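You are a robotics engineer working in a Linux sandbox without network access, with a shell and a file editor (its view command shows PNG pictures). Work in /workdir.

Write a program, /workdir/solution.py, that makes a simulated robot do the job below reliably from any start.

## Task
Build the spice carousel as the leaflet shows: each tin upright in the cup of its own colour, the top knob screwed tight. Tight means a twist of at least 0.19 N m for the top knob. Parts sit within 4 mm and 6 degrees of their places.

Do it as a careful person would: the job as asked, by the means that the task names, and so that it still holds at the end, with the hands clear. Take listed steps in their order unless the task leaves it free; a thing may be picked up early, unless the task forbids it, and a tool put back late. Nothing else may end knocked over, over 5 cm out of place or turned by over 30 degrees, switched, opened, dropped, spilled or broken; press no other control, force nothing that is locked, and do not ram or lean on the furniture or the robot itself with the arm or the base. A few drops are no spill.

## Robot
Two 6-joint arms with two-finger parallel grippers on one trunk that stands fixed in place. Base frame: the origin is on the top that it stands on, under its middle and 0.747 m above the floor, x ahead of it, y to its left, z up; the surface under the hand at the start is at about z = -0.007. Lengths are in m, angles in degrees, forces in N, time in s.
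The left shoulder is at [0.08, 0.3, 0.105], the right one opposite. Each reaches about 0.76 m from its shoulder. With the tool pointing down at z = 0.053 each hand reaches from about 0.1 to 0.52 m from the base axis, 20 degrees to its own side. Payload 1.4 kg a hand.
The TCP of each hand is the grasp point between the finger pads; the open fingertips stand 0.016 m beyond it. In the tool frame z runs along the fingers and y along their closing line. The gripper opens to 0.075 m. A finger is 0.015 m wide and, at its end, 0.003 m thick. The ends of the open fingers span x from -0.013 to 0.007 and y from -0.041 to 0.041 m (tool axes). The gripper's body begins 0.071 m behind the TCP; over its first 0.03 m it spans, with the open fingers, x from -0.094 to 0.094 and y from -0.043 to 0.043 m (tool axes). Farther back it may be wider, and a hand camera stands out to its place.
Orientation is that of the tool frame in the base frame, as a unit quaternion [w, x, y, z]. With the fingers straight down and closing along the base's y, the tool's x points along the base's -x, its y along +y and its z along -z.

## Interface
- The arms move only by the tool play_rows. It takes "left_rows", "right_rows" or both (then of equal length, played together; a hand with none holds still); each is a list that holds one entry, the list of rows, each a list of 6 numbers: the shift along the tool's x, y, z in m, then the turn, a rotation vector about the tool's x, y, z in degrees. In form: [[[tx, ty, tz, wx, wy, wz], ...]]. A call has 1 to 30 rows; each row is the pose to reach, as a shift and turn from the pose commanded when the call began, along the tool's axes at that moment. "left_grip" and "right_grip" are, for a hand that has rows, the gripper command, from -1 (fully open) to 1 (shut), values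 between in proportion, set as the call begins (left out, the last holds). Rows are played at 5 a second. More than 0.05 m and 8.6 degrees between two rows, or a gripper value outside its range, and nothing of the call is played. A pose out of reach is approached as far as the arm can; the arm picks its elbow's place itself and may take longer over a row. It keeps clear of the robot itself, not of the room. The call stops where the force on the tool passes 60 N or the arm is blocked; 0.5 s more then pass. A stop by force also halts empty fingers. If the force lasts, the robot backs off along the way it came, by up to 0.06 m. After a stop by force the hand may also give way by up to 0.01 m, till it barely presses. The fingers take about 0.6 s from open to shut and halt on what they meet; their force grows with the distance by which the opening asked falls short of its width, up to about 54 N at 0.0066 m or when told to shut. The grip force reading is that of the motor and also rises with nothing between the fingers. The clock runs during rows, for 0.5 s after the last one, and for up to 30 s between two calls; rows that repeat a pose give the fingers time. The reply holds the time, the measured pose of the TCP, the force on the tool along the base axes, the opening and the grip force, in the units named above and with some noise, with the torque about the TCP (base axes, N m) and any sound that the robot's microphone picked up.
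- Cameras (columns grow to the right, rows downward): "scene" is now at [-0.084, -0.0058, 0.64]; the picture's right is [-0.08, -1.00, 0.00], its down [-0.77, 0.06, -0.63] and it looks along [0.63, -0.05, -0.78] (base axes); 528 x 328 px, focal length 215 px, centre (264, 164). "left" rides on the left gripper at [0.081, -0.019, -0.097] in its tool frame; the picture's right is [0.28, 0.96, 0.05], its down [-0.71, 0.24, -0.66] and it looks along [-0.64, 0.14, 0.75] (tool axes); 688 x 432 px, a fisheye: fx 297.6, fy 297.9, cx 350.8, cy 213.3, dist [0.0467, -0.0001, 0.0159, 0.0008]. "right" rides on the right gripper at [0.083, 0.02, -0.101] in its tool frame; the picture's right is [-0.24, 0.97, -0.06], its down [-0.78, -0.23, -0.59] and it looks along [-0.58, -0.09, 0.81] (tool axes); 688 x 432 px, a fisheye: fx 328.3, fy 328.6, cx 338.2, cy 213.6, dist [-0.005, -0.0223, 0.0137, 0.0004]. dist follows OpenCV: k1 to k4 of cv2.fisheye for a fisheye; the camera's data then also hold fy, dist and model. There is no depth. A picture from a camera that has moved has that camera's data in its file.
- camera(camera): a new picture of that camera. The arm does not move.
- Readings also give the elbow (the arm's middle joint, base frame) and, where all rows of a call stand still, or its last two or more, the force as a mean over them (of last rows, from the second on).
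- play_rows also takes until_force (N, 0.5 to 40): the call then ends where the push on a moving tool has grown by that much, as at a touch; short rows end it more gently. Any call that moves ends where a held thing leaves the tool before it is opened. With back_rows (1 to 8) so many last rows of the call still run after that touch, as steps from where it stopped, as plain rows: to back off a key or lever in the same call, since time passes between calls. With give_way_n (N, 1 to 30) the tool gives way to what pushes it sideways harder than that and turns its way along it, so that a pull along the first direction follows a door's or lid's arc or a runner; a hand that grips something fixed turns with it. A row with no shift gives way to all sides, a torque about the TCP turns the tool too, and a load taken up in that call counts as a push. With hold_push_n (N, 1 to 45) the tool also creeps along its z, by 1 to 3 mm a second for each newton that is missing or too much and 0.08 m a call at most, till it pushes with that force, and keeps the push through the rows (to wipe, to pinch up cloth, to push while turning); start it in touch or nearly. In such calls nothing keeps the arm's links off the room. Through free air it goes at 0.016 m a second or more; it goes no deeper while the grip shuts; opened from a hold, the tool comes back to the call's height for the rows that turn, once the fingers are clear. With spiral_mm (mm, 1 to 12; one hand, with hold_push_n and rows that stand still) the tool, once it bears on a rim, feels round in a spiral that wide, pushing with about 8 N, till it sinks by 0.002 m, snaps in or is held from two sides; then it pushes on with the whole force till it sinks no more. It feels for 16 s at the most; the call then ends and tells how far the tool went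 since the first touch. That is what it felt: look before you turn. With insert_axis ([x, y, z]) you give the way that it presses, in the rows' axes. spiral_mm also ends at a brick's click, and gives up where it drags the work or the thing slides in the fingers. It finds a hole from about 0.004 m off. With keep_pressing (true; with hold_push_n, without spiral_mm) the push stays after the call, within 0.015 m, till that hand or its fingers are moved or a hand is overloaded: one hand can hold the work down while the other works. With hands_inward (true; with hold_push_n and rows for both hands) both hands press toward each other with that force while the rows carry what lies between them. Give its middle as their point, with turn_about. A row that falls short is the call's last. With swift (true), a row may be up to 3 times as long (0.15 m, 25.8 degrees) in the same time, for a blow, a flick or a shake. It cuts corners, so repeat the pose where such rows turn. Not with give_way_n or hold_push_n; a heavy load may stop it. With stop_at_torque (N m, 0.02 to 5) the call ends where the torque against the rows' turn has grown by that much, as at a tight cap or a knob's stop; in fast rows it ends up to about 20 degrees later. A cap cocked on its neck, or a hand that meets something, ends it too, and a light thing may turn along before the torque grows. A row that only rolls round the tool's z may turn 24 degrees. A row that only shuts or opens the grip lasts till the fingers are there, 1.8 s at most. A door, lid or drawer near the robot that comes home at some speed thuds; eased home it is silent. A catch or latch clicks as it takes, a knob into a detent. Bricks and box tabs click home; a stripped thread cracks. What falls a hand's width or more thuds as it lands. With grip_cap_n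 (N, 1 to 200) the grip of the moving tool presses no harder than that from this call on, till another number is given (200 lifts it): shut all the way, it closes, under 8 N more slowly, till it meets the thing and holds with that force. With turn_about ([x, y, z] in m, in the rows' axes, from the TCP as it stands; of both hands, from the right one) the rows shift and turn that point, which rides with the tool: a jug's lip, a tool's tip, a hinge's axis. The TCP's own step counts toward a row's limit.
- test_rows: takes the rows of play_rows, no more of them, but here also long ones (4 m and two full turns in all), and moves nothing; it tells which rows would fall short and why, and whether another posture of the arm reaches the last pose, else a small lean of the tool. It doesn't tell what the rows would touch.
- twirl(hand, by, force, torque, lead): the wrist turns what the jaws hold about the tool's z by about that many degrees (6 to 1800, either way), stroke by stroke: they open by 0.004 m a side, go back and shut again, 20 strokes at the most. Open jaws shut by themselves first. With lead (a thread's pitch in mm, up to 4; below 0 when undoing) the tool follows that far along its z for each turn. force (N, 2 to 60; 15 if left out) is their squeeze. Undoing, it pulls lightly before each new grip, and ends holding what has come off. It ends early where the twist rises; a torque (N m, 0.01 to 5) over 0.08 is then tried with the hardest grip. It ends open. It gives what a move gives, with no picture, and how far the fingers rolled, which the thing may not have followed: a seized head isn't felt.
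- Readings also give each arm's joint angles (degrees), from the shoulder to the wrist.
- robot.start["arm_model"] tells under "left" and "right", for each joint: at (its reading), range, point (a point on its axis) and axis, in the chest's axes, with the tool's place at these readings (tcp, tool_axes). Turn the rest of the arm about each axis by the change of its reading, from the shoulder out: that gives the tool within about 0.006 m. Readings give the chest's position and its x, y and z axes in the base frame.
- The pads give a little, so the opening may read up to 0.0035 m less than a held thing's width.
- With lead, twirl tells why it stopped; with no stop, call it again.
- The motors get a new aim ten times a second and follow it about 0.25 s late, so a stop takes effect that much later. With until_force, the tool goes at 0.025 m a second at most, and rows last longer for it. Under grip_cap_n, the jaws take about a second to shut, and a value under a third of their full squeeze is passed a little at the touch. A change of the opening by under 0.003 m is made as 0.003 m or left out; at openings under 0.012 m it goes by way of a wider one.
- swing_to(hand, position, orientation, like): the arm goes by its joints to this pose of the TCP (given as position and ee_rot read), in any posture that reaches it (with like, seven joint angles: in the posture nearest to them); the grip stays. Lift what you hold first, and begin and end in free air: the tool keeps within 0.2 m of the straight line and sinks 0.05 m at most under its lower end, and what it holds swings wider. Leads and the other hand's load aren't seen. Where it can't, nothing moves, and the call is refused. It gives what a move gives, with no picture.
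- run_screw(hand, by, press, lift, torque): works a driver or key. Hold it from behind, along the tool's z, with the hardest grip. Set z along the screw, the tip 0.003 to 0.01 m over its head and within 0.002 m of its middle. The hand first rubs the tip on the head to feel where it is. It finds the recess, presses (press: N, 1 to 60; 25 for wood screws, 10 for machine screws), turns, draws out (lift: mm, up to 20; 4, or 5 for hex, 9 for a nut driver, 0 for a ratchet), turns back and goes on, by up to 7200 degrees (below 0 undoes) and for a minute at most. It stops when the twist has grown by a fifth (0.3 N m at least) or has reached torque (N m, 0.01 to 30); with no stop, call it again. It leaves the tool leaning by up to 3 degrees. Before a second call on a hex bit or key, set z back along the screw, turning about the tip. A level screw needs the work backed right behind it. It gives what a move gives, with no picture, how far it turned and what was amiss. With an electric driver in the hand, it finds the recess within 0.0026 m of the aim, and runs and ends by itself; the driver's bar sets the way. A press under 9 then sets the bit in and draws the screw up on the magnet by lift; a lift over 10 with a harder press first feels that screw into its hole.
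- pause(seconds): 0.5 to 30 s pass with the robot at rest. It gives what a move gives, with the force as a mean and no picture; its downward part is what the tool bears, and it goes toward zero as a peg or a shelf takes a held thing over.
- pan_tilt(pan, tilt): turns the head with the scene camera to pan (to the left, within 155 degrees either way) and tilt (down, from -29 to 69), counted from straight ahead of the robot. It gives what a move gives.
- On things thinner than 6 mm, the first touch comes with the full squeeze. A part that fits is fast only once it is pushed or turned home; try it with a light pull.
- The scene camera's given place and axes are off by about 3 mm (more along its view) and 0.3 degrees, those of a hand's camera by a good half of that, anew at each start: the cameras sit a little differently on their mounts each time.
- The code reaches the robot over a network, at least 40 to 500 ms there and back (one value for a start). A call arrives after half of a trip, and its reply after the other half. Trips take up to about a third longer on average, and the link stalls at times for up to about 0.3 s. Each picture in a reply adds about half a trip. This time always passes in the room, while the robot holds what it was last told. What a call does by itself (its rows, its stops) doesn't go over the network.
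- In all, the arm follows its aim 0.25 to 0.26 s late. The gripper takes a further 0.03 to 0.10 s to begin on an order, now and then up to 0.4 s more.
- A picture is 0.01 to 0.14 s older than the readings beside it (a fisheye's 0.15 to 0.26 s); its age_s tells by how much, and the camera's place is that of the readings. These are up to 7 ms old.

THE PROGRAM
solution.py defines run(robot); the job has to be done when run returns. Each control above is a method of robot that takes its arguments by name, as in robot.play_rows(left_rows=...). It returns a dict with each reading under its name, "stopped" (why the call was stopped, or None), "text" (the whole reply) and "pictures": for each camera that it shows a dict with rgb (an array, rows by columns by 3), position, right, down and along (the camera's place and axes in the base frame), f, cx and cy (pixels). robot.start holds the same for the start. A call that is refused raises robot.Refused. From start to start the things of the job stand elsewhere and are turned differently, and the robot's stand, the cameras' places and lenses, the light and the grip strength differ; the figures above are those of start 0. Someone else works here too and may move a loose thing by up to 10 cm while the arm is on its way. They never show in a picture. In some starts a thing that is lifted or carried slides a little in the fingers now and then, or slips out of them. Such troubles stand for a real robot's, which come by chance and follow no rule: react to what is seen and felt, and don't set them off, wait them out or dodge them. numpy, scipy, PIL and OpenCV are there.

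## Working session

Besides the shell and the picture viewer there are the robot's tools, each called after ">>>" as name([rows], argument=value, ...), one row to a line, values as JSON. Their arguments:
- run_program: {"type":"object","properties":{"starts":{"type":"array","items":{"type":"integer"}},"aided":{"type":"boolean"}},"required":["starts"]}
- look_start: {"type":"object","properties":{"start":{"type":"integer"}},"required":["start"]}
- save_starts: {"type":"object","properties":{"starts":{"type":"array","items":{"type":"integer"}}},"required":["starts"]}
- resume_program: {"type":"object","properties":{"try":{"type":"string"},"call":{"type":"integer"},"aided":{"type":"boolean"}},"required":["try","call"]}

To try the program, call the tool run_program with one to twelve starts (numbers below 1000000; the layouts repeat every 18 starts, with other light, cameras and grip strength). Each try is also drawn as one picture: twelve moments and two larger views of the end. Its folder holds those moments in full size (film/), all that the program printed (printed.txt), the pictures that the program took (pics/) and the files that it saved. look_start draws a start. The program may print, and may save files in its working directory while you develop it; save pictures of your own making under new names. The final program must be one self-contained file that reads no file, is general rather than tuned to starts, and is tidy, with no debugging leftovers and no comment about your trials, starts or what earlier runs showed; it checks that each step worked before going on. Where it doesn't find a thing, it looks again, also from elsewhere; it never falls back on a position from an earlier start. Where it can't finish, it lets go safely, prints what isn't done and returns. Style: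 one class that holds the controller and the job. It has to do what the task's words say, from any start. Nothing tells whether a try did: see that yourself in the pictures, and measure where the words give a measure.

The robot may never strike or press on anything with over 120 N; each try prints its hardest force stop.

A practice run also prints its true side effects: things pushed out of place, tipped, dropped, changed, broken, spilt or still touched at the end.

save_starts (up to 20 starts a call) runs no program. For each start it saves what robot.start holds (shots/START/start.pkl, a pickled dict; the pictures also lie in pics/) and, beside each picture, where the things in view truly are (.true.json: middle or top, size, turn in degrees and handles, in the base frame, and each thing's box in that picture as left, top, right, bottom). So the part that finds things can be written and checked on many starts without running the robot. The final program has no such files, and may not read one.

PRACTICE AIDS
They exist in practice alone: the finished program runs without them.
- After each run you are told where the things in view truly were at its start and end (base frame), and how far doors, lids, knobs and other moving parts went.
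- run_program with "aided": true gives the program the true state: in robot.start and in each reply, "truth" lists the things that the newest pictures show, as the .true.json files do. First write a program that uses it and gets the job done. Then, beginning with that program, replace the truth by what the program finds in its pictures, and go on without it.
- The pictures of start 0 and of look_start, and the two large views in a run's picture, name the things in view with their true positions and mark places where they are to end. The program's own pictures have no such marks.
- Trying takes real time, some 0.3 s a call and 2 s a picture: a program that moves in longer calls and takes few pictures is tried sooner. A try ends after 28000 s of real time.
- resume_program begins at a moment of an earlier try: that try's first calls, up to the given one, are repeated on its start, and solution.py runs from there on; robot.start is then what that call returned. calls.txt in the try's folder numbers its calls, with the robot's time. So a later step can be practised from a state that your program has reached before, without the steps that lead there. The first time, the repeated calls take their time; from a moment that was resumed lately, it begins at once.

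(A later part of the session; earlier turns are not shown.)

```bash
cd /workdir && ls && wc -l src/*.py && cat mk.sh && cat src/a_head.py src/a_shapes.py src/b_init.py
```

```text
__pycache__
dev
lay.py
mk.sh
o.sh
o2.sh
o3.sh
pics
runs
shots
solution.py
src
start0
  208 src/a_head.py
  154 src/a_shapes.py
   52 src/b_init.py
  129 src/c_motion.py
  234 src/d_track.py
  161 src/e_find.py
  135 src/f_plan.py
  260 src/g_hand.py
  114 src/h_job.py
   80 src/x_debug.py
 1527 total
#!/bin/sh
# mk.sh [until-part] [resume-pickle] : debug build
cd /workdir; cat src/[a-x]_*.py > solution.py; printf "UNTIL='%s'\nRESUME='%s'\nSAVE=1\nVERB=${VERB:-0}\nTROUBLES=${TR:-99}\n" "$1" "$2" >> solution.py; python -m py_compile solution.py; python -m pyflakes solution.py 2>/dev/null
"""Builds the spice carousel.

One Kalman filter holds the places of all parts, their common size and the errors of arms and
cameras. Every picture updates it by fitting the parts' outlines. All poses are 4 x 4 matrices in
the robot's base axes with z = 0 on the table. An "aim" is a pose of a hand, given as
(x, y, z, yaw, pitch, bank) of the point between its pads; pitch leans the fingers outward.
"""
from types import SimpleNamespace

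import cv2
import numpy as np
from numpy.linalg import inv, norm
from scipy import ndimage
from scipy.linalg import block_diag
from scipy.optimize import linear_sum_assignment
from scipy.spatial.transform import Rotation

MM = 0.001
DEG = np.pi / 180


def shift(offset):
    offset = np.asarray(offset, float)
    pose = np.tile(np.eye(4), offset.shape[:-1] + (1, 1))
    pose[..., :3, 3] = offset
    return pose


def turn(axis, angle):
    pose = np.tile(np.eye(4), np.shape(angle) + (1, 1))
    i, j = (axis + 1) % 3, (axis + 2) % 3
    pose[..., i, i] = pose[..., j, j] = np.cos(angle)
    pose[..., j, i] = np.sin(angle)
    pose[..., i, j] = -np.sin(angle)
    return pose


def nudge(step):
    """The pose of a shift and a rotation vector."""
    pose = shift(step[..., :3])
    pose[..., :3, :3] = Rotation.from_rotvec(step[..., 3:]).as_matrix()
    return pose


def step_of(pose):
    return np.concatenate([pose[..., :3, 3], Rotation.from_matrix(pose[..., :3, :3]).as_rotvec()], -1)


def moved(pose, points):
    return points @ np.swapaxes(pose[..., :3, :3], -1, -2) + pose[..., None, :3, 3]


def adjoint(pose):
    """Takes a small step in the axes of a pose to the same step in the outer axes."""
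    axes = pose[:3, :3]
    return np.block([[axes, np.cross(pose[:3, 3], axes.T).T], [np.zeros((3, 3)), axes]])


def wrap(angle):
    return (angle + np.pi) % (2 * np.pi) - np.pi


def ring(count):
    angle = np.arange(count) * 2 * np.pi / count
    return np.c_[np.cos(angle), np.sin(angle), np.zeros(count)]


def grid(*axes):
    return np.stack(np.meshgrid(*axes, indexing="ij"), -1).reshape(-1, len(axes))


def spread(across, along, tilt, spin):
    """Standard deviations of a pose, from mm and degrees."""
    return np.array([across * MM, across * MM, along * MM, tilt * DEG, tilt * DEG, spin * DEG])


def raised(aim, height):
    return aim + np.multiply.outer(height, [0, 0, 1, 0, 0, 0])


# ---------------------------------------------------------------- the robot

SHOULDER = np.array([0.06, 0.3, 0.105])
LINKS = [((0, 0, 0), 2), ((0.02, 0, 0), 1), ((0, 0, 0.264), 1), ((0.245, 0, 0.06), 1),
         ((0.074, 0, 0), 2), ((0, 0, 0), 0)]
TOOL = turn(1, 90 * DEG) @ shift([0.044, 0, 0.1663])
PAD = shift([0, 0, 0.008])
FULL_OPENING = 0.075


def chain(angles):
    """Poses of the six joints and of the tool, from the shoulder."""
    poses = [np.eye(4)]
    for k, (offset, axis) in enumerate(LINKS):
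        poses.append(poses[-1] @ shift(offset) @ turn(axis, angles[..., k]))
    return poses[1:] + [poses[-1] @ TOOL]


def joint_angles(tool):
    """Inverse of chain; NaN where the pose is out of reach."""
    wrist = tool @ inv(TOOL)
    x, y, z = np.moveaxis(wrist[..., :3, 3], -1, 0)
    swing = np.arctan2(y, x)
    axes = turn(2, -swing) @ wrist
    dip = np.arctan2(-axes[..., 2, 0], axes[..., 0, 0])
    out, up = np.hypot(x, y) - 0.02 - 0.074 * np.cos(dip), z + 0.074 * np.sin(dip)
    span, upper, fore = np.hypot(out, up), 0.264, np.hypot(0.245, 0.06)
    with np.errstate(invalid="ignore"):
        lean = np.arctan2(out, up) - np.arccos((upper ** 2 + span ** 2 - fore ** 2) / (2 * upper * span))
    elbow = np.arctan2(0.06, 0.245) - np.arctan2(up - upper * np.cos(lean), out - upper * np.sin(lean)) - lean
    return np.stack([swing, lean, elbow, dip - lean - elbow, np.arcsin(np.clip(axes[..., 1, 0], -1, 1)),
                     np.arctan2(-axes[..., 1, 2], axes[..., 1, 1])], -1)


def tool_pose(aim):
    return (shift(aim[..., :3]) @ turn(2, aim[..., 3]) @ turn(0, aim[..., 5])
            @ turn(1, np.pi - aim[..., 4]) @ inv(PAD))


def aim_of(tool):
    closing = tool[:3, 1]
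    yaw, bank = np.arctan2(-closing[0], closing[1]), np.arcsin(closing[2])
    ahead = (turn(0, -bank) @ turn(2, -yaw) @ tool)[:3, 2]
    return np.r_[(tool @ PAD)[:3, 3], yaw, np.arctan2(ahead[0], -ahead[2]), bank]


def holding(grip, point, yaw):
    """The aims with these yaws that hold a part upright on a point. A grip is an aim in the part's frame."""
    aims = np.tile(grip, np.shape(yaw) + (1,))
    aims[..., :3], aims[..., 3] = point + turn(2, yaw - grip[3])[..., :3, :3] @ grip[:3], yaw
    return aims


def hand_balls(opening, camera):
    """Balls (x, y, z, radius) that fill fingers, gripper body and camera, in the tool frame."""
    balls = []
    for z in (14.5, 10, 5, -1, -8, -16, -25, -35, -46, -59):
        radius = min(1.5 + 0.16 * (14.5 - z), 12)
        far = np.interp(z, (-55, -40, 16), (-94, -55, -6))
        for x in np.linspace(far + radius, 7 - radius, 5):
            balls += [(x, side * (opening / 2 / MM + radius), z, radius) for side in (-1, 1)]
    balls += [(x, y, -87, 17) for x in (-78, -56, -34, -12) for y in (-28, 0, 28)]
    balls += [(-88, y, -77, 8) for y in range(-24, 25, 12)]
    balls += [(-44, 0, z, 35) for z in (-120, -150, -180)]
    x, y, z = camera / MM
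    balls += [(x * share, y * share, -121, 9) for share in (0, 0.2, 0.4, 0.6, 0.8)]
    return np.array(balls + [(x + 9, y, z - 11, 21)]) * MM


FINGER_BALLS = slice(100)
UPPER_ARM = np.array([(0, 0, z, 0.036) for z in np.linspace(0, 0.2, 6)] + [(0, 0, 0.264, 0.056)])
FOREARM = np.array([(0.04, 0, 0.04, 0.055)] + [(x, 0, 0.06, 0.04) for x in np.linspace(0.08, 0.245, 5)])
WRIST = np.array([(0.005, 0, 0, 0.052), (0.074, 0, 0.01, 0.04), (0.03, 0, 0.05, 0.04), (0.074, 0, 0.07, 0.045)])
MAST = np.array([(-0.27 * z, 0, z, 0.04) for z in np.arange(0, 0.6, 0.04)])
# Foot of the mast, shoulders and their plates as upright cylinders (x, y, radius, height).
STAND = [(0, 0, 0.055, 0.1)] + [
    (0.06, side * y, 0.05, height) for side in (-1, 1)
    for y, height in ((0.23, 0.025), (0.3, 0.11), (0.37, 0.025))]

# ---------------------------------------------------------------- the parts

# Colours of the parts, in a picture where the table has the brightness GROUND.
GROUND = 90
COLOURS = {
    "paprika": (186, 66, 51), "turmeric": (207, 178, 56), "oregano": (71, 134, 61), "cinnamon": (122, 80, 48),
    "poppy": (59, 99, 163), "garlic": (211, 209, 201), "cumin": (225, 127, 49), "sumac": (104, 59, 133),
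    "pepper": (39, 39, 34), "ginger": (214, 132, 151), "base": (38, 38, 35), "ball race": (152, 150, 136),
    "large turntable": (145, 110, 45), "small turntable": (145, 110, 45), "spacer": (105, 79, 54),
    "collar": (159, 134, 68), "knob": (87, 63, 39)}
# Each turntable's cups, anticlockwise from above, and the radius they stand on.
CUPS = {"large turntable": (("paprika", "turmeric", "oregano", "cinnamon", "poppy", "garlic"), 75),
        "small turntable": (("cumin", "sumac", "pepper", "ginger"), 51)}
DISC, CUP_HEIGHT = 6, 11.7
TINS = CUPS["large turntable"][0] + CUPS["small turntable"][0]


def cup_places(turntable):
    names, radius = CUPS[turntable]
    return dict(zip(names, ring(len(names)) * radius + [0, 0, DISC]))


def turntable_solids(name, radius, height):
    return [((0, 0), [(radius, 0), (radius, DISC)]), ((0, 0), [(14, DISC), (14, height), (5.3, height)])] + [
        (place[:2], [(25.55, DISC), (25.55, DISC + CUP_HEIGHT)]) for place in cup_places(name).values()]


# Each kind of part as turned solids: (axis, profile of (radius, height)), in mm at the nominal size.
SOLIDS = {
    "base": [((0, 0), [(74.7, 0), (74.7, 12), (68, 13), (30, 17)]), ((0, 0), [(4.9, 18), (4.9, 192.5)]),
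             ((0, 0), [(3.6, 192.5), (3.6, 204.5)])],
    "ball race": [((0, 0), [(23.8, 0), (23.8, 11.8), (5.2, 11.8)])],
    "large turntable": turntable_solids("large turntable", 103.8, 36),
    "spacer": [((0, 0), [(14.8, 0), (14.8, 55.6), (5.2, 55.6)])],
    "small turntable": turntable_solids("small turntable", 79.8, 56),
    "collar": [((0, 0), [(11.85, 0), (11.85, 11.7), (5.3, 11.7)])],
    "knob": [((0, 0), [(12, 0), (12, 12)]), ((0, 0), [(12, 12.5), (17.8, 17), (17.8, 28), (15.6, 31.8), (9, 34)])],
    "tin": [((0, 0), [(21.7, 0), (21.7, 33.6), (21.7, 54.5)])]}
# The parts that go on the post, and how high their feet come to lie (mm).
STACK = {"ball race": 18, "large turntable": 30, "spacer": 66, "small turntable": 122, "collar": 178, "knob": 192.5}
# The leaflet's order. Tins go in by opposite pairs, which keeps their turntable level.
ORDER = ("ball race", "large turntable", "paprika", "cinnamon", "turmeric", "poppy", "oregano", "garlic",
         "spacer", "small turntable", "cumin", "pepper", "sumac", "ginger", "collar", "knob")
# How each kind is held: height of the pads and width there (mm), squeeze (N), pitches to place it with (degrees).
GRIPS = {
    "ball race": (12.5, 48, 25, (44, 38, 32)), "large turntable": (25, 28, 50, (46, 40, 34)),
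    "spacer": (46, 30, 30, (46, 52, 42)), "small turntable": (42, 28, 50, (42, 48, 37)),
    "collar": (12.5, 24, 25, (34, 40, 29)), "knob": (25, 35, 30, (38, 44, 33)),
    "tin": (43, 43.4, 25, (12, 0, 22, 30, 38, 46))}


def edge_model(solids):
    """Points on all rims (place, tangent, normals of both faces) and on all flanks of these solids."""
    rims, flanks = [], []
    for axis, profile in solids:
        profile = np.array(profile, float)
        faces = np.diff(np.vstack([(0, profile[0, 1]), profile, (0, profile[-1, 1])]), axis=0)
        normals = faces[:, ::-1] * [1, -1] / norm(faces, axis=1)[:, None]
        for k, (radius, z) in enumerate(profile):
            bend = normals[k] @ normals[k + 1]
            for out in ring(int(np.clip(1.7 * radius, 16, 64))):
                rims.append([*(out * radius + [*axis, z]) * MM, -out[1], out[0], 0, not 0.3 < bend < 0.9999,
                             *out[:2] * normals[k, 0], normals[k, 1], *out[:2] * normals[k + 1, 0], normals[k + 1, 1]])
            if k and profile[k - 1, 0] == radius:
                heights = np.linspace(profile[k - 1, 1], z, min(int(faces[k, 1] / 3), 30) + 1)[1:-1]
                flanks += [(*axis, height, side * radius) for height in heights for side in (-1, 1)]
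    return np.array(rims), np.array(flanks) * MM


def cylinders(solids, inner):
    """The cylinders (x, y, radius, foot, top) inside or around these solids."""
    result = []
    for axis, profile in solids:
        widest = max(radius for radius, _ in profile)
        heights = [z for radius, z in profile if radius == widest or not inner]
        result.append((*axis, widest, min(heights), max(heights)))
    return np.array(result) * MM


def shape_of(solids):
    rims, flanks = edge_model(solids)
    hull = cylinders(solids, False)
    shell = np.vstack([ring(int(r / 0.002) + 3) * r + [x, y, z] for x, y, radius, foot, top in hull
                       for r in np.arange(radius, 0, -0.018) for z in (foot, top)])
    return SimpleNamespace(rims=rims, flanks=flanks, core=cylinders(solids, True), hull=hull, shell=shell,
                           radius=hull[:, 2].max(), height=hull[:, 4].max())


SHAPES = {kind: shape_of(solids) for kind, solids in SOLIDS.items()}
ROUND_SHAPES = {kind: shape_of(solids[:2]) for kind, solids in SOLIDS.items()}


def behind(eye, points, solids, slack):
    """Which points these cylinders, grown by the slack, hide from the eye."""
    ray = (points - eye)[:, None]
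    start = eye[:2] - solids[:, :2]
    a, b = (ray[..., :2] ** 2).sum(-1) + 1e-12, (ray[..., :2] * start).sum(-1)
    half = np.sqrt(np.maximum(b ** 2 - a * ((start ** 2).sum(-1) - (solids[:, 2] + slack) ** 2), 0))
    ends = [(z - eye[2]) / (ray[..., 2] + 1e-12) for z in (solids[:, 3] - slack, solids[:, 4] + slack)]
    enter = np.maximum(np.maximum((-b - half) / a, np.minimum(*ends)), 0)
    leave = np.minimum(np.minimum((-b + half) / a, np.maximum(*ends)), 1)
    return (enter < leave).any(1)


def outline(shape, eye):
    """Points and tangents of the edges that a part shows to an eye, in the part's own frame."""
    rims, flanks = shape.rims, shape.flanks
    sight = eye - rims[:, :3]
    sight /= norm(sight, axis=1)[:, None]
    lower, upper = (sight * rims[:, 7:10]).sum(1), (sight * rims[:, 10:13]).sum(1)
    rims = rims[(lower * upper < 0) | (rims[:, 6] > 0) & (lower > 0.15) & (upper > 0.15)]
    sight = eye[:2] - flanks[:, :2]
    radius = abs(flanks[:, 3])
    angle = (np.arctan2(sight[:, 1], sight[:, 0])
             + np.sign(flanks[:, 3]) * np.arccos(np.minimum(radius / norm(sight, axis=1), 1)))
    sides = flanks[:, :3] + radius[:, None] * np.c_[np.cos(angle), np.sin(angle), 0 * angle]
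    sides = sides[norm(sight, axis=1) > radius + 0.15 * abs(eye[2])]
    points = np.vstack([rims[:, :3], sides])
    tangents = np.vstack([rims[:, 3:6], np.tile([0, 0, 1], (len(sides), 1))])
    seen = ~behind(eye, points, shape.core, -0.5 * MM)
    return points[seen], tangents[seen]


# ---------------------------------------------------------------- pictures


def camera_pose(picture):
    pose = shift(picture["position"])
    pose[:3, :3] = Rotation.from_matrix(np.c_[picture["right"], picture["down"], picture["along"]]).as_matrix()
    return pose


def pixels(view, points):
    picture = view.picture
    local = (points - view.pose[:3, 3]) @ view.pose[:3, :3]
    if "dist" in picture:
        off = np.hypot(local[..., 0], local[..., 1]) + 1e-12
        angle = np.arctan2(off, local[..., 2])
        scale = angle * np.polyval([*picture["dist"][::-1], 1], np.minimum(angle ** 2, 2)) / off
    else:
        scale = 1 / np.maximum(local[..., 2], 1e-3)
    focal = picture["f"], picture.get("fy", picture["f"])
    return local[..., :2] * scale[..., None] * focal + (picture["cx"] - 0.5, picture["cy"] - 0.5)


def pixels_and_normals(view, points, tangents):
    at = pixels(view, points)
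    along = pixels(view, points + 0.1 * MM * tangents) - at
    return at, along[..., ::-1] * [1, -1] / (norm(along, axis=-1, keepdims=True) + 1e-12)


def sample(image, at):
    """Values of an image at these pixels, zero outside."""
    flat = at.reshape(-1, 2).astype(np.float32)
    rows = np.pad(flat, ((0, 512 - len(flat) % 512), (0, 0))).reshape(-1, 512, 2)
    values = cv2.remap(image, rows, None, cv2.INTER_LINEAR)
    return values.reshape((-1,) + image.shape[2:])[:len(flat)].reshape(at.shape[:-1] + image.shape[2:])


def grain_of(rgb):
    """The direction of the edge at each pixel, as a doubled angle, of length 0 (none) to 1 (clear)."""
    image = cv2.GaussianBlur(np.log(rgb + 30), (0, 0), 0.7)
    dx, dy = cv2.Scharr(image, -1, 1, 0) / 32, cv2.Scharr(image, -1, 0, 1) / 32
    strength = (dx ** 2 + dy ** 2).sum(2)
    floor = 5 * np.median(strength) + 0.015 ** 2
    return np.dstack([(dx ** 2 - dy ** 2).sum(2), 2 * (dx * dy).sum(2)]) / (strength + floor)[..., None]


def agreement(grain, at, normals):
    """1 where the picture has an edge with this normal, about 0 in clutter or on plain ground."""
    found = sample(grain, at)
    nx, ny = normals[..., 0], normals[..., 1]
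    return found[..., 0] * (nx ** 2 - ny ** 2) + found[..., 1] * 2 * nx * ny


def nearest_edges(view, at, normals, reach):
    """How far along each normal the picture's edge lies, and how much it can be trusted."""
    offsets = np.arange(-reach - 1.5, reach + 1.6, 0.5)
    line = at[:, None] + offsets[:, None] * normals[:, None]
    aside = normals[:, None, ::-1] * [1, -1]
    values = sum(sample(view.rgb, line + k * aside) for k in (-1, 0, 1)) / 3
    contrast, offsets = norm(values[:, 4:] - values[:, :-4], axis=2), offsets[3:-3]
    before, middle, after = contrast[:, :-2], contrast[:, 1:-1], contrast[:, 2:]
    peaks = middle * (middle >= before) * (middle > after)
    best = np.arange(len(at)), (np.sqrt(peaks) * np.exp(-(offsets / reach) ** 2)).argmax(1)
    bulge = np.maximum(2 * middle[best] - before[best] - after[best], 1e-6)
    offset = offsets[best[1]] + np.clip(0.25 * (after[best] - before[best]) / bulge, -0.25, 0.25)
    trust = np.maximum(agreement(view.grain, at + offset[:, None] * normals, normals), 0) ** 2
    return offset, trust * peaks[best] / (peaks[best] + 15)


def tint(rgb, ground):
    """Two coordinates of hue and saturation, and the brightness against the table's."""
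    rgb = np.asarray(rgb) + 6.0
    red, green, blue = np.moveaxis(rgb / rgb.sum(-1, keepdims=True), -1, 0)
    return np.stack([red - green, (red + green - 2 * blue) / 3 ** 0.5, np.log(rgb.mean(-1) / (ground + 6))], -1)


def colour_misfit(view, rgb, name):
    """How many standard deviations these colours lie from the colour of a part."""
    wanted = tint(COLOURS[name], GROUND)
    error = (tint(rgb, view.ground.mean()) - wanted) @ turn(2, np.arctan2(wanted[1], wanted[0]))[:3, :3]
    return norm(error / (norm(wanted[:2]) * np.array([0.28, 0.07, 0]) + [0.04, 0.035, 0.25]), axis=-1)


class CarouselBuilder:
    SIZE, LIFT = 0, 1  # in the state: the parts' common size; the height of the base frame over the table
    PLAY = spread(0.5, 0.5, 0.15, 0.2)  # what the model of an arm's errors leaves over
    SLIP = np.array([MM, 0.3 * MM, MM, 0.6 * DEG, 2.5 * DEG, 0.6 * DEG])  # how a part shifts between the pads
    EDGE_NOISE = 0.35  # pixels
    SURPRISE = 45  # chi-square beyond which a fit is not believed
    MATCH = 0.42  # edge agreement from which a part counts as seen
    FOUND = 0.36  # edge agreement, less colour misfit, from which a lost part counts as found
    ENOUGH = 0.3  # ease from which an aim is used
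    SLACK = 0.014  # how much wider than a part the jaws open
    HOVER = 0.07  # height over its grip from which a hand comes down on a part
    TIGHT = 0.33  # N m as read; the margin over the 0.19 asked for covers the joints' friction
    YAWS = np.arange(-180, 180, 10) * DEG
    MAP = np.arange(-0.14, 0.9, 0.01), np.arange(-0.85, 1.0, 0.01)  # cells that cover the reach of the arms

    def __init__(self, robot):
        self.robot = robot
        self.random = np.random.default_rng(0)
        self.setbacks = 0
        self.state, self.cov = np.zeros(0), np.zeros((0, 0))
        self.add_states([0.045, 0.005])
        self.state[:] = 1, 0.005
        self.head = SimpleNamespace(name="scene", lens=self.add_states(spread(3, 5, 0.3, 0.3)),
                                    play=self.add_states(self.PLAY))
        self.arms = self.left, self.right = self.new_arm("left", 1), self.new_arm("right", -1)
        self.parts = {name: SimpleNamespace(name=name, kind="tin" if name in TINS else name, pose=None, holder=None,
                                            done=False, tries=0, index=self.add_states(np.zeros(6))) for name in COLOURS}
        self.base = self.parts["base"]
        self.votes = np.zeros([len(axis) for axis in self.MAP])
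        self.table, self.front = self.votes == 0, np.full(len(self.MAP[1]), 9.0)
        self.read(robot.start)
        for arm in self.arms:
            arm.mount = inv(arm.shoulder @ chain(arm.angles)[6]) @ camera_pose(robot.start["pictures"][arm.name])
            arm.looked = arm.angles

    def add_states(self, deviations):
        index = slice(len(self.state), len(self.state) + len(deviations))
        self.state = np.pad(self.state, (0, len(deviations)))
        self.cov = np.pad(self.cov, (0, len(deviations)))
        self.cov[index, index] = np.diag(np.square(deviations))
        return index

    def new_arm(self, name, side):
        errors = [[1, 1, 1.2, 1.5, 1.5, 2.5], [0.3, 0.4, 0.5, 0.7, 0.8, 0.5], [0, 0.05, 0.08, 0.3, 0, 0]]
        return SimpleNamespace(
            name=name, side=side, aligned=False, parked=False, post_seen_at=np.zeros(3),
            shoulder=shift(SHOULDER * [1, side, 1]),
            limits=np.array([[-145, -88, -66, -88, -88, -118], [145, 118, 85, 88, 88, 118]]) * DEG,
            root=self.add_states(spread(3, 3, 0.9, 0)), errors=self.add_states(np.ravel(errors) * DEG),
            lens=self.add_states(spread(1.5, 2, 0.2, 0.2)), play=self.add_states(self.PLAY))
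```

```bash
cd /workdir && cat src/c_motion.py src/d_track.py
```

```text
    # ------------------------------------------------------------ moving

    def read(self, reply):
        self.reply = reply
        for arm in self.arms:
            pose = shift(reply[arm.name + "_position"])
            pose[:3, :3] = Rotation.from_quat(np.roll(reply[arm.name + "_ee_rot"], -1)).as_matrix()
            arm.angles = joint_angles(inv(arm.shoulder) @ pose)
            arm.opening = reply[arm.name + "_gripper_width"]

    def root(self, arm):
        return shift([0, 0, self.state[self.LIFT]]) @ arm.shoulder @ nudge(self.state[arm.root])

    @staticmethod
    def error_terms(angles):
        """What each joint's error grows with: a constant, its angle, and the weight on it."""
        load = np.zeros_like(angles)
        bend = np.cumsum(angles[..., 1:4], -1)
        load[..., 3] = 1.3 * np.cos(bend[..., 2])
        load[..., 2] = load[..., 3] + 5 * np.cos(bend[..., 1] - 0.24)
        load[..., 1] = load[..., 2] + 8.5 * np.sin(bend[..., 0])
        return np.stack([np.ones_like(angles), angles, load], -2)

    def joint_errors(self, arm, angles):
        return (self.error_terms(angles) * self.state[arm.errors].reshape(3, 6)).sum(-2)

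    def links(self, arm, angles):
        """True poses of joints and tool at these readings."""
        root = self.root(arm)
        poses = [root @ pose for pose in chain(angles + self.joint_errors(arm, angles))]
        return poses[:6] + [poses[6] @ nudge(self.state[arm.play])]

    def tool(self, arm):
        return self.links(arm, arm.angles)[6]

    def readings_for(self, arm, aim):
        true = joint_angles(inv(self.root(arm)) @ tool_pose(aim) @ inv(nudge(self.state[arm.play])))
        return true - self.joint_errors(arm, true - self.joint_errors(arm, true))

    @staticmethod
    def leeway(arm, angles):
        """How far the joints are from their limits."""
        return np.nan_to_num(np.minimum(angles - arm.limits[0], arm.limits[1] - angles).min(-1), nan=-1)

    def take_over(self, arm):
        """Commands the pose that the arm is in, so that later rows count from a known pose."""
        arm.sent, arm.trim = arm.angles, np.zeros(6)
        arm.aim = aim_of(self.tool(arm))
        self.read(self.robot.swing_to(hand=arm.name, position=list(self.reply[arm.name + "_position"]),
                                      orientation=list(self.reply[arm.name + "_ee_rot"])))

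    def play(self, arm, path, **options):
        """Plays joint readings as rows. Tells whether they ran to their end."""
        rows = step_of(inv(chain(arm.sent)[6]) @ chain(path)[6])
        rows[:, 3:] /= DEG
        self.read(self.robot.play_rows(**{arm.name + "_rows": [rows.tolist()]}, **options))
        arm.sent = path[-1]
        if self.reply["stopped"] or "approached as far" in self.reply["text"] or "would meet" in self.reply["text"]:
            why = self.reply["stopped"] or "a pose was out of reach"
            self.take_over(arm)
            if "torque" not in why:
                raise RuntimeError(why)
            return False
        return True

    def follow(self, arm, aims, pace=1.0, **options):
        """Moves along closely spaced aims, starting and stopping softly."""
        path = np.vstack([arm.sent, self.readings_for(arm, aims) + arm.trim])
        if self.leeway(arm, path[1:]).min() < 0:
            raise RuntimeError("a pose is out of reach")
        poses = chain(path)[6]
        steps = step_of(inv(poses[:-1]) @ poses[1:])
        rows = np.maximum(norm(steps[:, :3], axis=1) / 0.03, norm(steps[:, 3:], axis=1) / (6.2 * DEG)) / pace
        rows = np.r_[0, np.cumsum(rows + 1e-6)]
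        calls = int(np.ceil(rows[-1] / 27))
        time = np.linspace(0, 1, int(np.ceil(rows[-1] / calls + 0.7)) + 1)[1:]
        eased = np.r_[np.interp(time, (0, 0.1, 0.2, 0.8, 0.9, 1), (0, 0.03, 0.12, 0.88, 0.97, 1)), 1]
        arm.aim = aims[-1]
        for call in range(calls):
            at = (call + eased) * rows[-1] / calls
            if not self.play(arm, np.stack([np.interp(at, rows, joint) for joint in path.T], 1), **options):
                return False
        return True

    def slide(self, arm, aim, pace=0.5, **options):
        """Moves in a straight line."""
        way = aim - arm.aim
        way[3] = wrap(way[3])
        return self.follow(arm, arm.aim + np.linspace(0, 1, 25)[1:, None] * way, pace, **options)

    def lag(self, arm):
        """Where the pads are, from where they should be."""
        return (self.tool(arm) @ PAD)[:3, 3] - arm.aim[:3]

    def creep(self, arm, aim, heights, within):
        """Comes down over an aim by steps, and trims the command for what the soft joints fall short."""
        for step in range(len(heights) + 6):
            if step >= len(heights) and norm(self.lag(arm) * [1, 1, 0.6]) < within:
                return
            arm.trim = np.clip(arm.trim + 0.7 * (self.readings_for(arm, arm.aim) - arm.angles), -3 * DEG, 3 * DEG)
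            self.slide(arm, raised(aim, heights[min(step, len(heights) - 1)]), 0.3)

    def set_jaws(self, arm, opening, force=200):
        grip = float(np.clip(1 - 2 * opening / FULL_OPENING, -1, 1))
        self.play(arm, arm.sent[None], grip_cap_n=force, **{arm.name + "_grip": grip})

    @staticmethod
    def polar_aim(arm, bearing, reach, height, yaw, pitch):
        """An aim as seen from the shoulder; angles in degrees, counted toward the arm's own side."""
        bearing, yaw = arm.side * bearing * DEG, arm.side * yaw * DEG
        x, y = arm.shoulder[:2, 3] + reach * np.array([np.cos(bearing), np.sin(bearing)])
        return np.array([x, y, height, bearing + yaw, pitch * DEG, 0])

    @staticmethod
    def to_polar(arm, aim):
        x, y = np.moveaxis(aim[..., :2] - arm.shoulder[:2, 3], -1, 0)
        polar = aim.copy()
        polar[..., 0], polar[..., 1] = np.arctan2(y, x), np.hypot(x, y)
        polar[..., 3] = wrap(aim[..., 3] - polar[..., 0])
        return polar

    @staticmethod
    def from_polar(arm, polar):
        aim = polar.copy()
        aim[..., 0] = arm.shoulder[0, 3] + polar[..., 1] * np.cos(polar[..., 0])
        aim[..., 1] = arm.shoulder[1, 3] + polar[..., 1] * np.sin(polar[..., 0])
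        aim[..., 3] += polar[..., 0]
        return aim

    # ------------------------------------------------------------ what is known of the parts

    @property
    def size(self):
        return self.state[self.SIZE]

    def known(self):
        return [part for part in self.parts.values() if part.pose is not None]

    def frame_of(self, holder):
        """The pose of the table (None), of an arm's tool or of a part."""
        if holder is None:
            return np.eye(4)
        return self.frame_of(holder.holder) @ holder.pose if holder.name in self.parts else self.tool(holder)

    def scaled(self, part):
        """Takes a part's nominal shape to where it is."""
        return self.frame_of(part) @ np.diag([self.size] * 3 + [1])

    def place_of(self, part, height=0.0):
        return (self.scaled(part) @ [0, 0, height, 1])[:3]

    def attach(self, part, holder, pose, deviations):
        """Notes that a part has this pose and from now on moves with the holder."""
        part.holder, part.pose = holder, inv(self.frame_of(holder)) @ pose
        self.cov[part.index] = self.cov[:, part.index] = 0
        self.doubt(part, deviations)

    def doubt(self, part, deviations, about=np.eye(4)):
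        """Notes that a part may have shifted and turned by these deviations, in a frame of its own."""
        self.cov[part.index, part.index] += adjoint(about) * deviations ** 2 @ adjoint(about).T

    def influence(self, thing):
        """How the state moves a part, an arm's tool or the head, as steps in the table's axes."""
        if thing is not None and thing.name in self.parts:
            result = self.influence(thing.holder)
            result[:, thing.index] = adjoint(self.frame_of(thing))
            return result
        result = np.zeros((6, len(self.state)))
        result[2, self.LIFT] = thing is not None
        if thing is self.head:
            result[:, thing.play] = adjoint(thing.mount)
        elif thing is not None:
            links = self.links(thing, thing.angles)
            joints = np.stack([adjoint(pose)[:, 3 + axis] for pose, (_, axis) in zip(links, LINKS)], 1)
            result[:, thing.errors] = (joints[:, None] * self.error_terms(thing.angles)).reshape(6, -1)
            result[:, thing.root], result[:, thing.play] = adjoint(self.root(thing)), adjoint(links[6])
        return result

    def eye(self, camera):
        if camera is self.head:
            stand = shift([0, 0, self.state[self.LIFT]]) @ camera.mount @ nudge(self.state[camera.play])
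        else:
            stand = self.tool(camera) @ camera.mount
        return stand @ nudge(self.state[camera.lens])

    def relative_influence(self, view, part):
        """How the state moves a part (or the table) against a camera, and changes its size."""
        result = self.influence(part) - self.influence(view.camera)
        result[:, view.camera.lens] = -adjoint(view.pose)
        return np.vstack([result, np.eye(1, len(self.state), self.SIZE)])

    def arm_balls(self, arm, links, opening):
        """Balls that fill the upper arm, the forearm with the wrist, and the hand."""
        return [np.concatenate([moved(pose, balls[:, :3]), 0 * pose[..., None, 3, 3:] + balls[:, 3:]], -1)
                for pose, balls in ((links[1], UPPER_ARM), (links[2], FOREARM), (links[3], WRIST),
                                    (links[6], hand_balls(opening, arm.mount[:3, 3])))]

    def robot_balls(self, camera):
        """Balls that cover what the robot hides from a camera."""
        return np.vstack([MAST] + [balls + [0, 0, 0, 0.008 * (camera is self.head)] for arm in self.arms
                                   for balls in self.arm_balls(arm, self.links(arm, arm.angles), arm.opening)])

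    # ------------------------------------------------------------ measuring in pictures

    def picture(self, camera):
        picture = self.robot.camera(camera=camera.name)["pictures"][camera.name]
        if camera is self.head:
            camera.mount, kept = camera_pose(picture), 0
        else:
            camera.angles = joint_angles(inv(camera.shoulder) @ camera_pose(picture) @ inv(camera.mount))
            kept = 0.85 * np.exp(-norm(camera.angles - camera.looked) / (50 * DEG))
            camera.looked = camera.angles
        self.state[camera.play] *= kept
        self.cov[camera.play] *= kept
        self.cov[:, camera.play] *= kept
        self.cov[camera.play, camera.play] += (1 - kept ** 2) * np.diag(self.PLAY ** 2)
        rgb = picture["rgb"].astype(np.float32)
        rows, columns = np.indices(rgb.shape[:2])
        frame = np.hypot(columns - picture["cx"], rows - picture["cy"]) < (1.0 if "dist" in picture else 9) * picture["f"]
        view = SimpleNamespace(camera=camera, picture=picture, rgb=rgb, grain=grain_of(rgb), pose=self.eye(camera),
                               frame=ndimage.binary_erosion(frame, iterations=4).astype(np.float32), match={},
                               missing=[], balls=self.robot_balls(camera))
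        table = grid(np.arange(0.1, 0.52, 0.015), np.arange(-0.34, 0.54, 0.015), [0])
        table = pixels(view, table[self.in_sight(view, table, None)])
        view.ground = np.median(sample(rgb, table) if len(table) > 30 else rgb[frame] / 2, axis=0)
        return view

    def in_sight(self, view, points, part):
        """Which of a part's points neither the picture's border, the robot nor another part hides."""
        seen = sample(view.frame, pixels(view, points)) > 0.5
        if not seen.any():
            return seen
        eye = view.pose[:3, 3]
        ray, balls = points - eye, view.balls[:, :3] - eye
        length = norm(ray, axis=1)[:, None]
        along = ray / length @ balls.T
        seen &= ~((along > 0) & (along < length) & ((balls ** 2).sum(1) - along ** 2 < view.balls[:, 3] ** 2)).any(1)
        for other in self.known():
            if other is not part:
                local = moved(inv(self.scaled(other)), np.vstack([eye, points]))
                seen &= ~behind(local[0], local[1:], SHAPES[other.kind].core, 0.3 * MM)
        return seen

    def edges_of(self, view, part, change=np.eye(4)):
        """The edge points of a part that show after a change of its pose, their tangents, and their share."""
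        pose = self.scaled(part)
        points, tangents = outline(SHAPES[part.kind], (inv(change @ pose) @ view.pose)[:3, 3])
        points = moved(pose, points)
        seen = self.in_sight(view, points, part) & (sample(view.frame, pixels(view, moved(change, points))) > 0.5)
        return points[seen], tangents[seen] @ pose[:3, :3].T, seen.mean()

    @staticmethod
    def slopes(view, points, origin):
        """How the pixels of these points move with a step (6) and with the size about the origin (1)."""
        slope = np.stack([pixels(view, points + 1e-5 * axis) - pixels(view, points) for axis in np.eye(3)], -1) / 1e-5
        return np.concatenate([slope, np.cross(points[:, None], slope), slope @ (points - origin)[..., None]], -1)

    def align(self, view, points, tangents, cov):
        """Searches the likely steps for the one that lays these edges best on the picture's."""
        every = len(points) // 160 + 1
        points, tangents = points[::every], tangents[::every]
        about = shift(points.mean(0))
        values, vectors = np.linalg.eigh(cov[:6, :6])
        root = vectors * np.sqrt(np.maximum(values, 0))
        at, normals = pixels_and_normals(view, points, tangents)
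        effect = (normals[..., None] * self.slopes(view, points, points)[..., :6]).sum(1) @ root
        _, reach, ways = np.linalg.svd(effect / np.sqrt(len(points)), full_matrices=False)
        if reach[0] < 0.6:
            return np.eye(4)
        root = adjoint(inv(about)) @ root @ ways.T
        best, blur = np.zeros((1, 6)), np.clip(reach[0] / 3, 1, 3.5)
        count = int(np.clip(60 * np.prod(np.maximum(reach / blur, 1)), 150, 2500))
        for width, blur in ((1e3, blur), (1.5 * blur, blur), (blur, (blur + 1) / 2), (1.2, 1), (0.6, 0.7)):
            noise = self.random.normal(0, np.minimum(width / (reach + 1e-9), 1.5 if width > 100 else 0.4), (count, 6))
            tries = np.vstack([best, best[np.arange(count) % len(best)] + noise])
            poses = about @ nudge(tries @ root.T) @ inv(about)
            score = agreement(cv2.GaussianBlur(view.grain, (0, 0), blur), *pixels_and_normals(
                view, moved(poses, points), tangents @ poses[:, :3, :3].transpose(0, 2, 1)))
            order = np.argsort(0.004 * (tries ** 2).sum(1) - score.mean(1) * np.sqrt(blur))
            best, count = tries[order[:6]], 150
        return poses[order[0]]

    def fit(self, view, part, common):
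        """Fits a part's outline. Gives the match and linear equations for the state, or None if hidden."""
        points, tangents, share = self.edges_of(view, part)
        if share < 0.15 or len(points) < 24:
            return None
        influence = self.relative_influence(view, part)
        cov = influence @ self.cov @ influence.T
        if common is None:
            pose = self.align(view, points, tangents, cov)
        else:
            pose = self.align(view, moved(common, points), tangents, np.diag(spread(2, 1, 0, 0) ** 2)) @ common
        points, tangents, share = self.edges_of(view, part, pose)
        if len(points) < 20:
            return None
        origin = self.place_of(part)
        about = adjoint(shift(origin))
        step = np.r_[about @ step_of(shift(-origin) @ pose @ shift(origin)), 0]
        for reach, tolerance in ((3, 1.2), (2, 0.8), (2, 0.5), (1.5, 0.5)):
            pose = shift(origin) @ nudge(inv(about) @ step[:6])
            now = moved(pose, (points - origin) * (1 + step[6] / self.size))
            at, normals = pixels_and_normals(view, now, tangents @ pose[:3, :3].T)
            offset, trust = nearest_edges(view, at, normals, reach)
            slope = (normals[..., None] * self.slopes(view, now, pose[:3, 3])).sum(1)
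            crowd = min(np.median(norm(np.diff(at, axis=0), axis=1)) / 5, 1)
            weight = np.sqrt(trust * crowd) / (1 + (offset / tolerance / 2) ** 2) / self.EDGE_NOISE
            rows, wanted = slope * weight[:, None], (offset + slope @ step) * weight
            step = np.linalg.solve(4 * cov @ rows.T @ rows + np.eye(7), 4 * cov @ rows.T @ wanted)
        basis, rows = np.linalg.qr(rows)
        blur = 0.15 * norm(view.pose[:3, 3] - origin) / view.picture["f"] + 0.05 * MM
        bias = np.r_[[blur] * 3, [blur / SHAPES[part.kind].radius] * 4]
        bias = np.c_[rows[:, :6] @ about, rows[:, 6]] * bias
        return SimpleNamespace(part=part, match=agreement(view.grain, at, normals).mean(), rows=rows @ influence,
                               wanted=basis.T @ wanted, share=share, noise=np.eye(7) + bias @ bias.T)

    def update(self, fits):
        """The Kalman update. Leaves out the fits that contradict the rest, and gives their parts."""
        odd = []
        while fits:
            rows = np.vstack([fit.rows for fit in fits])
            weight = inv(rows @ self.cov @ rows.T + block_diag(*[fit.noise for fit in fits]))
            pull = weight @ np.concatenate([fit.wanted for fit in fits])
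            blocks = [slice(7 * k, 7 * k + 7) for k in range(len(fits))]
            surprise = [pull[block] @ np.linalg.solve(weight[block, block], pull[block]) for block in blocks]
            if max(surprise) < self.SURPRISE:
                gain = self.cov @ rows.T
                self.state += gain @ pull
                self.cov -= gain @ weight @ gain.T
                self.cov = (self.cov + self.cov.T) / 2
                break
            odd.append(fits.pop(int(np.argmax(surprise))).part)
        for part in self.parts.values():
            if part.pose is not None:
                part.pose = part.pose @ nudge(self.state[part.index])
            self.state[part.index] = 0
        return odd

    def measure(self, view, parts, together=False):
        """Updates the state from these parts in a picture, and notes in the view how well they matched.

        With together, they are first searched for as one rigid group. Tells whether most were seen.
        """
        common = None
        if together:
            points, tangents, _ = zip(*[self.edges_of(view, part) for part in parts])
            if sum(map(len, points)) < 60:
                return False
            influence = self.relative_influence(view, parts[0])
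            common = self.align(view, np.vstack(points), np.vstack(tangents), influence @ self.cov @ influence.T)
        fits = [fit for fit in (self.fit(view, part, common) for part in parts) if fit]
        good = [fit for fit in fits if fit.match > self.MATCH]
        most = len(good) > 0.6 * len(fits)
        if most or not together:
            view.match.update({fit.part.name: fit.match for fit in fits})
            view.match.update({part.name: 0 for part in self.update(good)})
            view.missing = [fit.part for fit in fits if fit.share > 0.5 and not self.seen(view, fit.part)]
            view.pose, view.balls = self.eye(view.camera), self.robot_balls(view.camera)
        return most

    def seen(self, view, part):
        return view.match.get(part.name, 0) > self.MATCH
```

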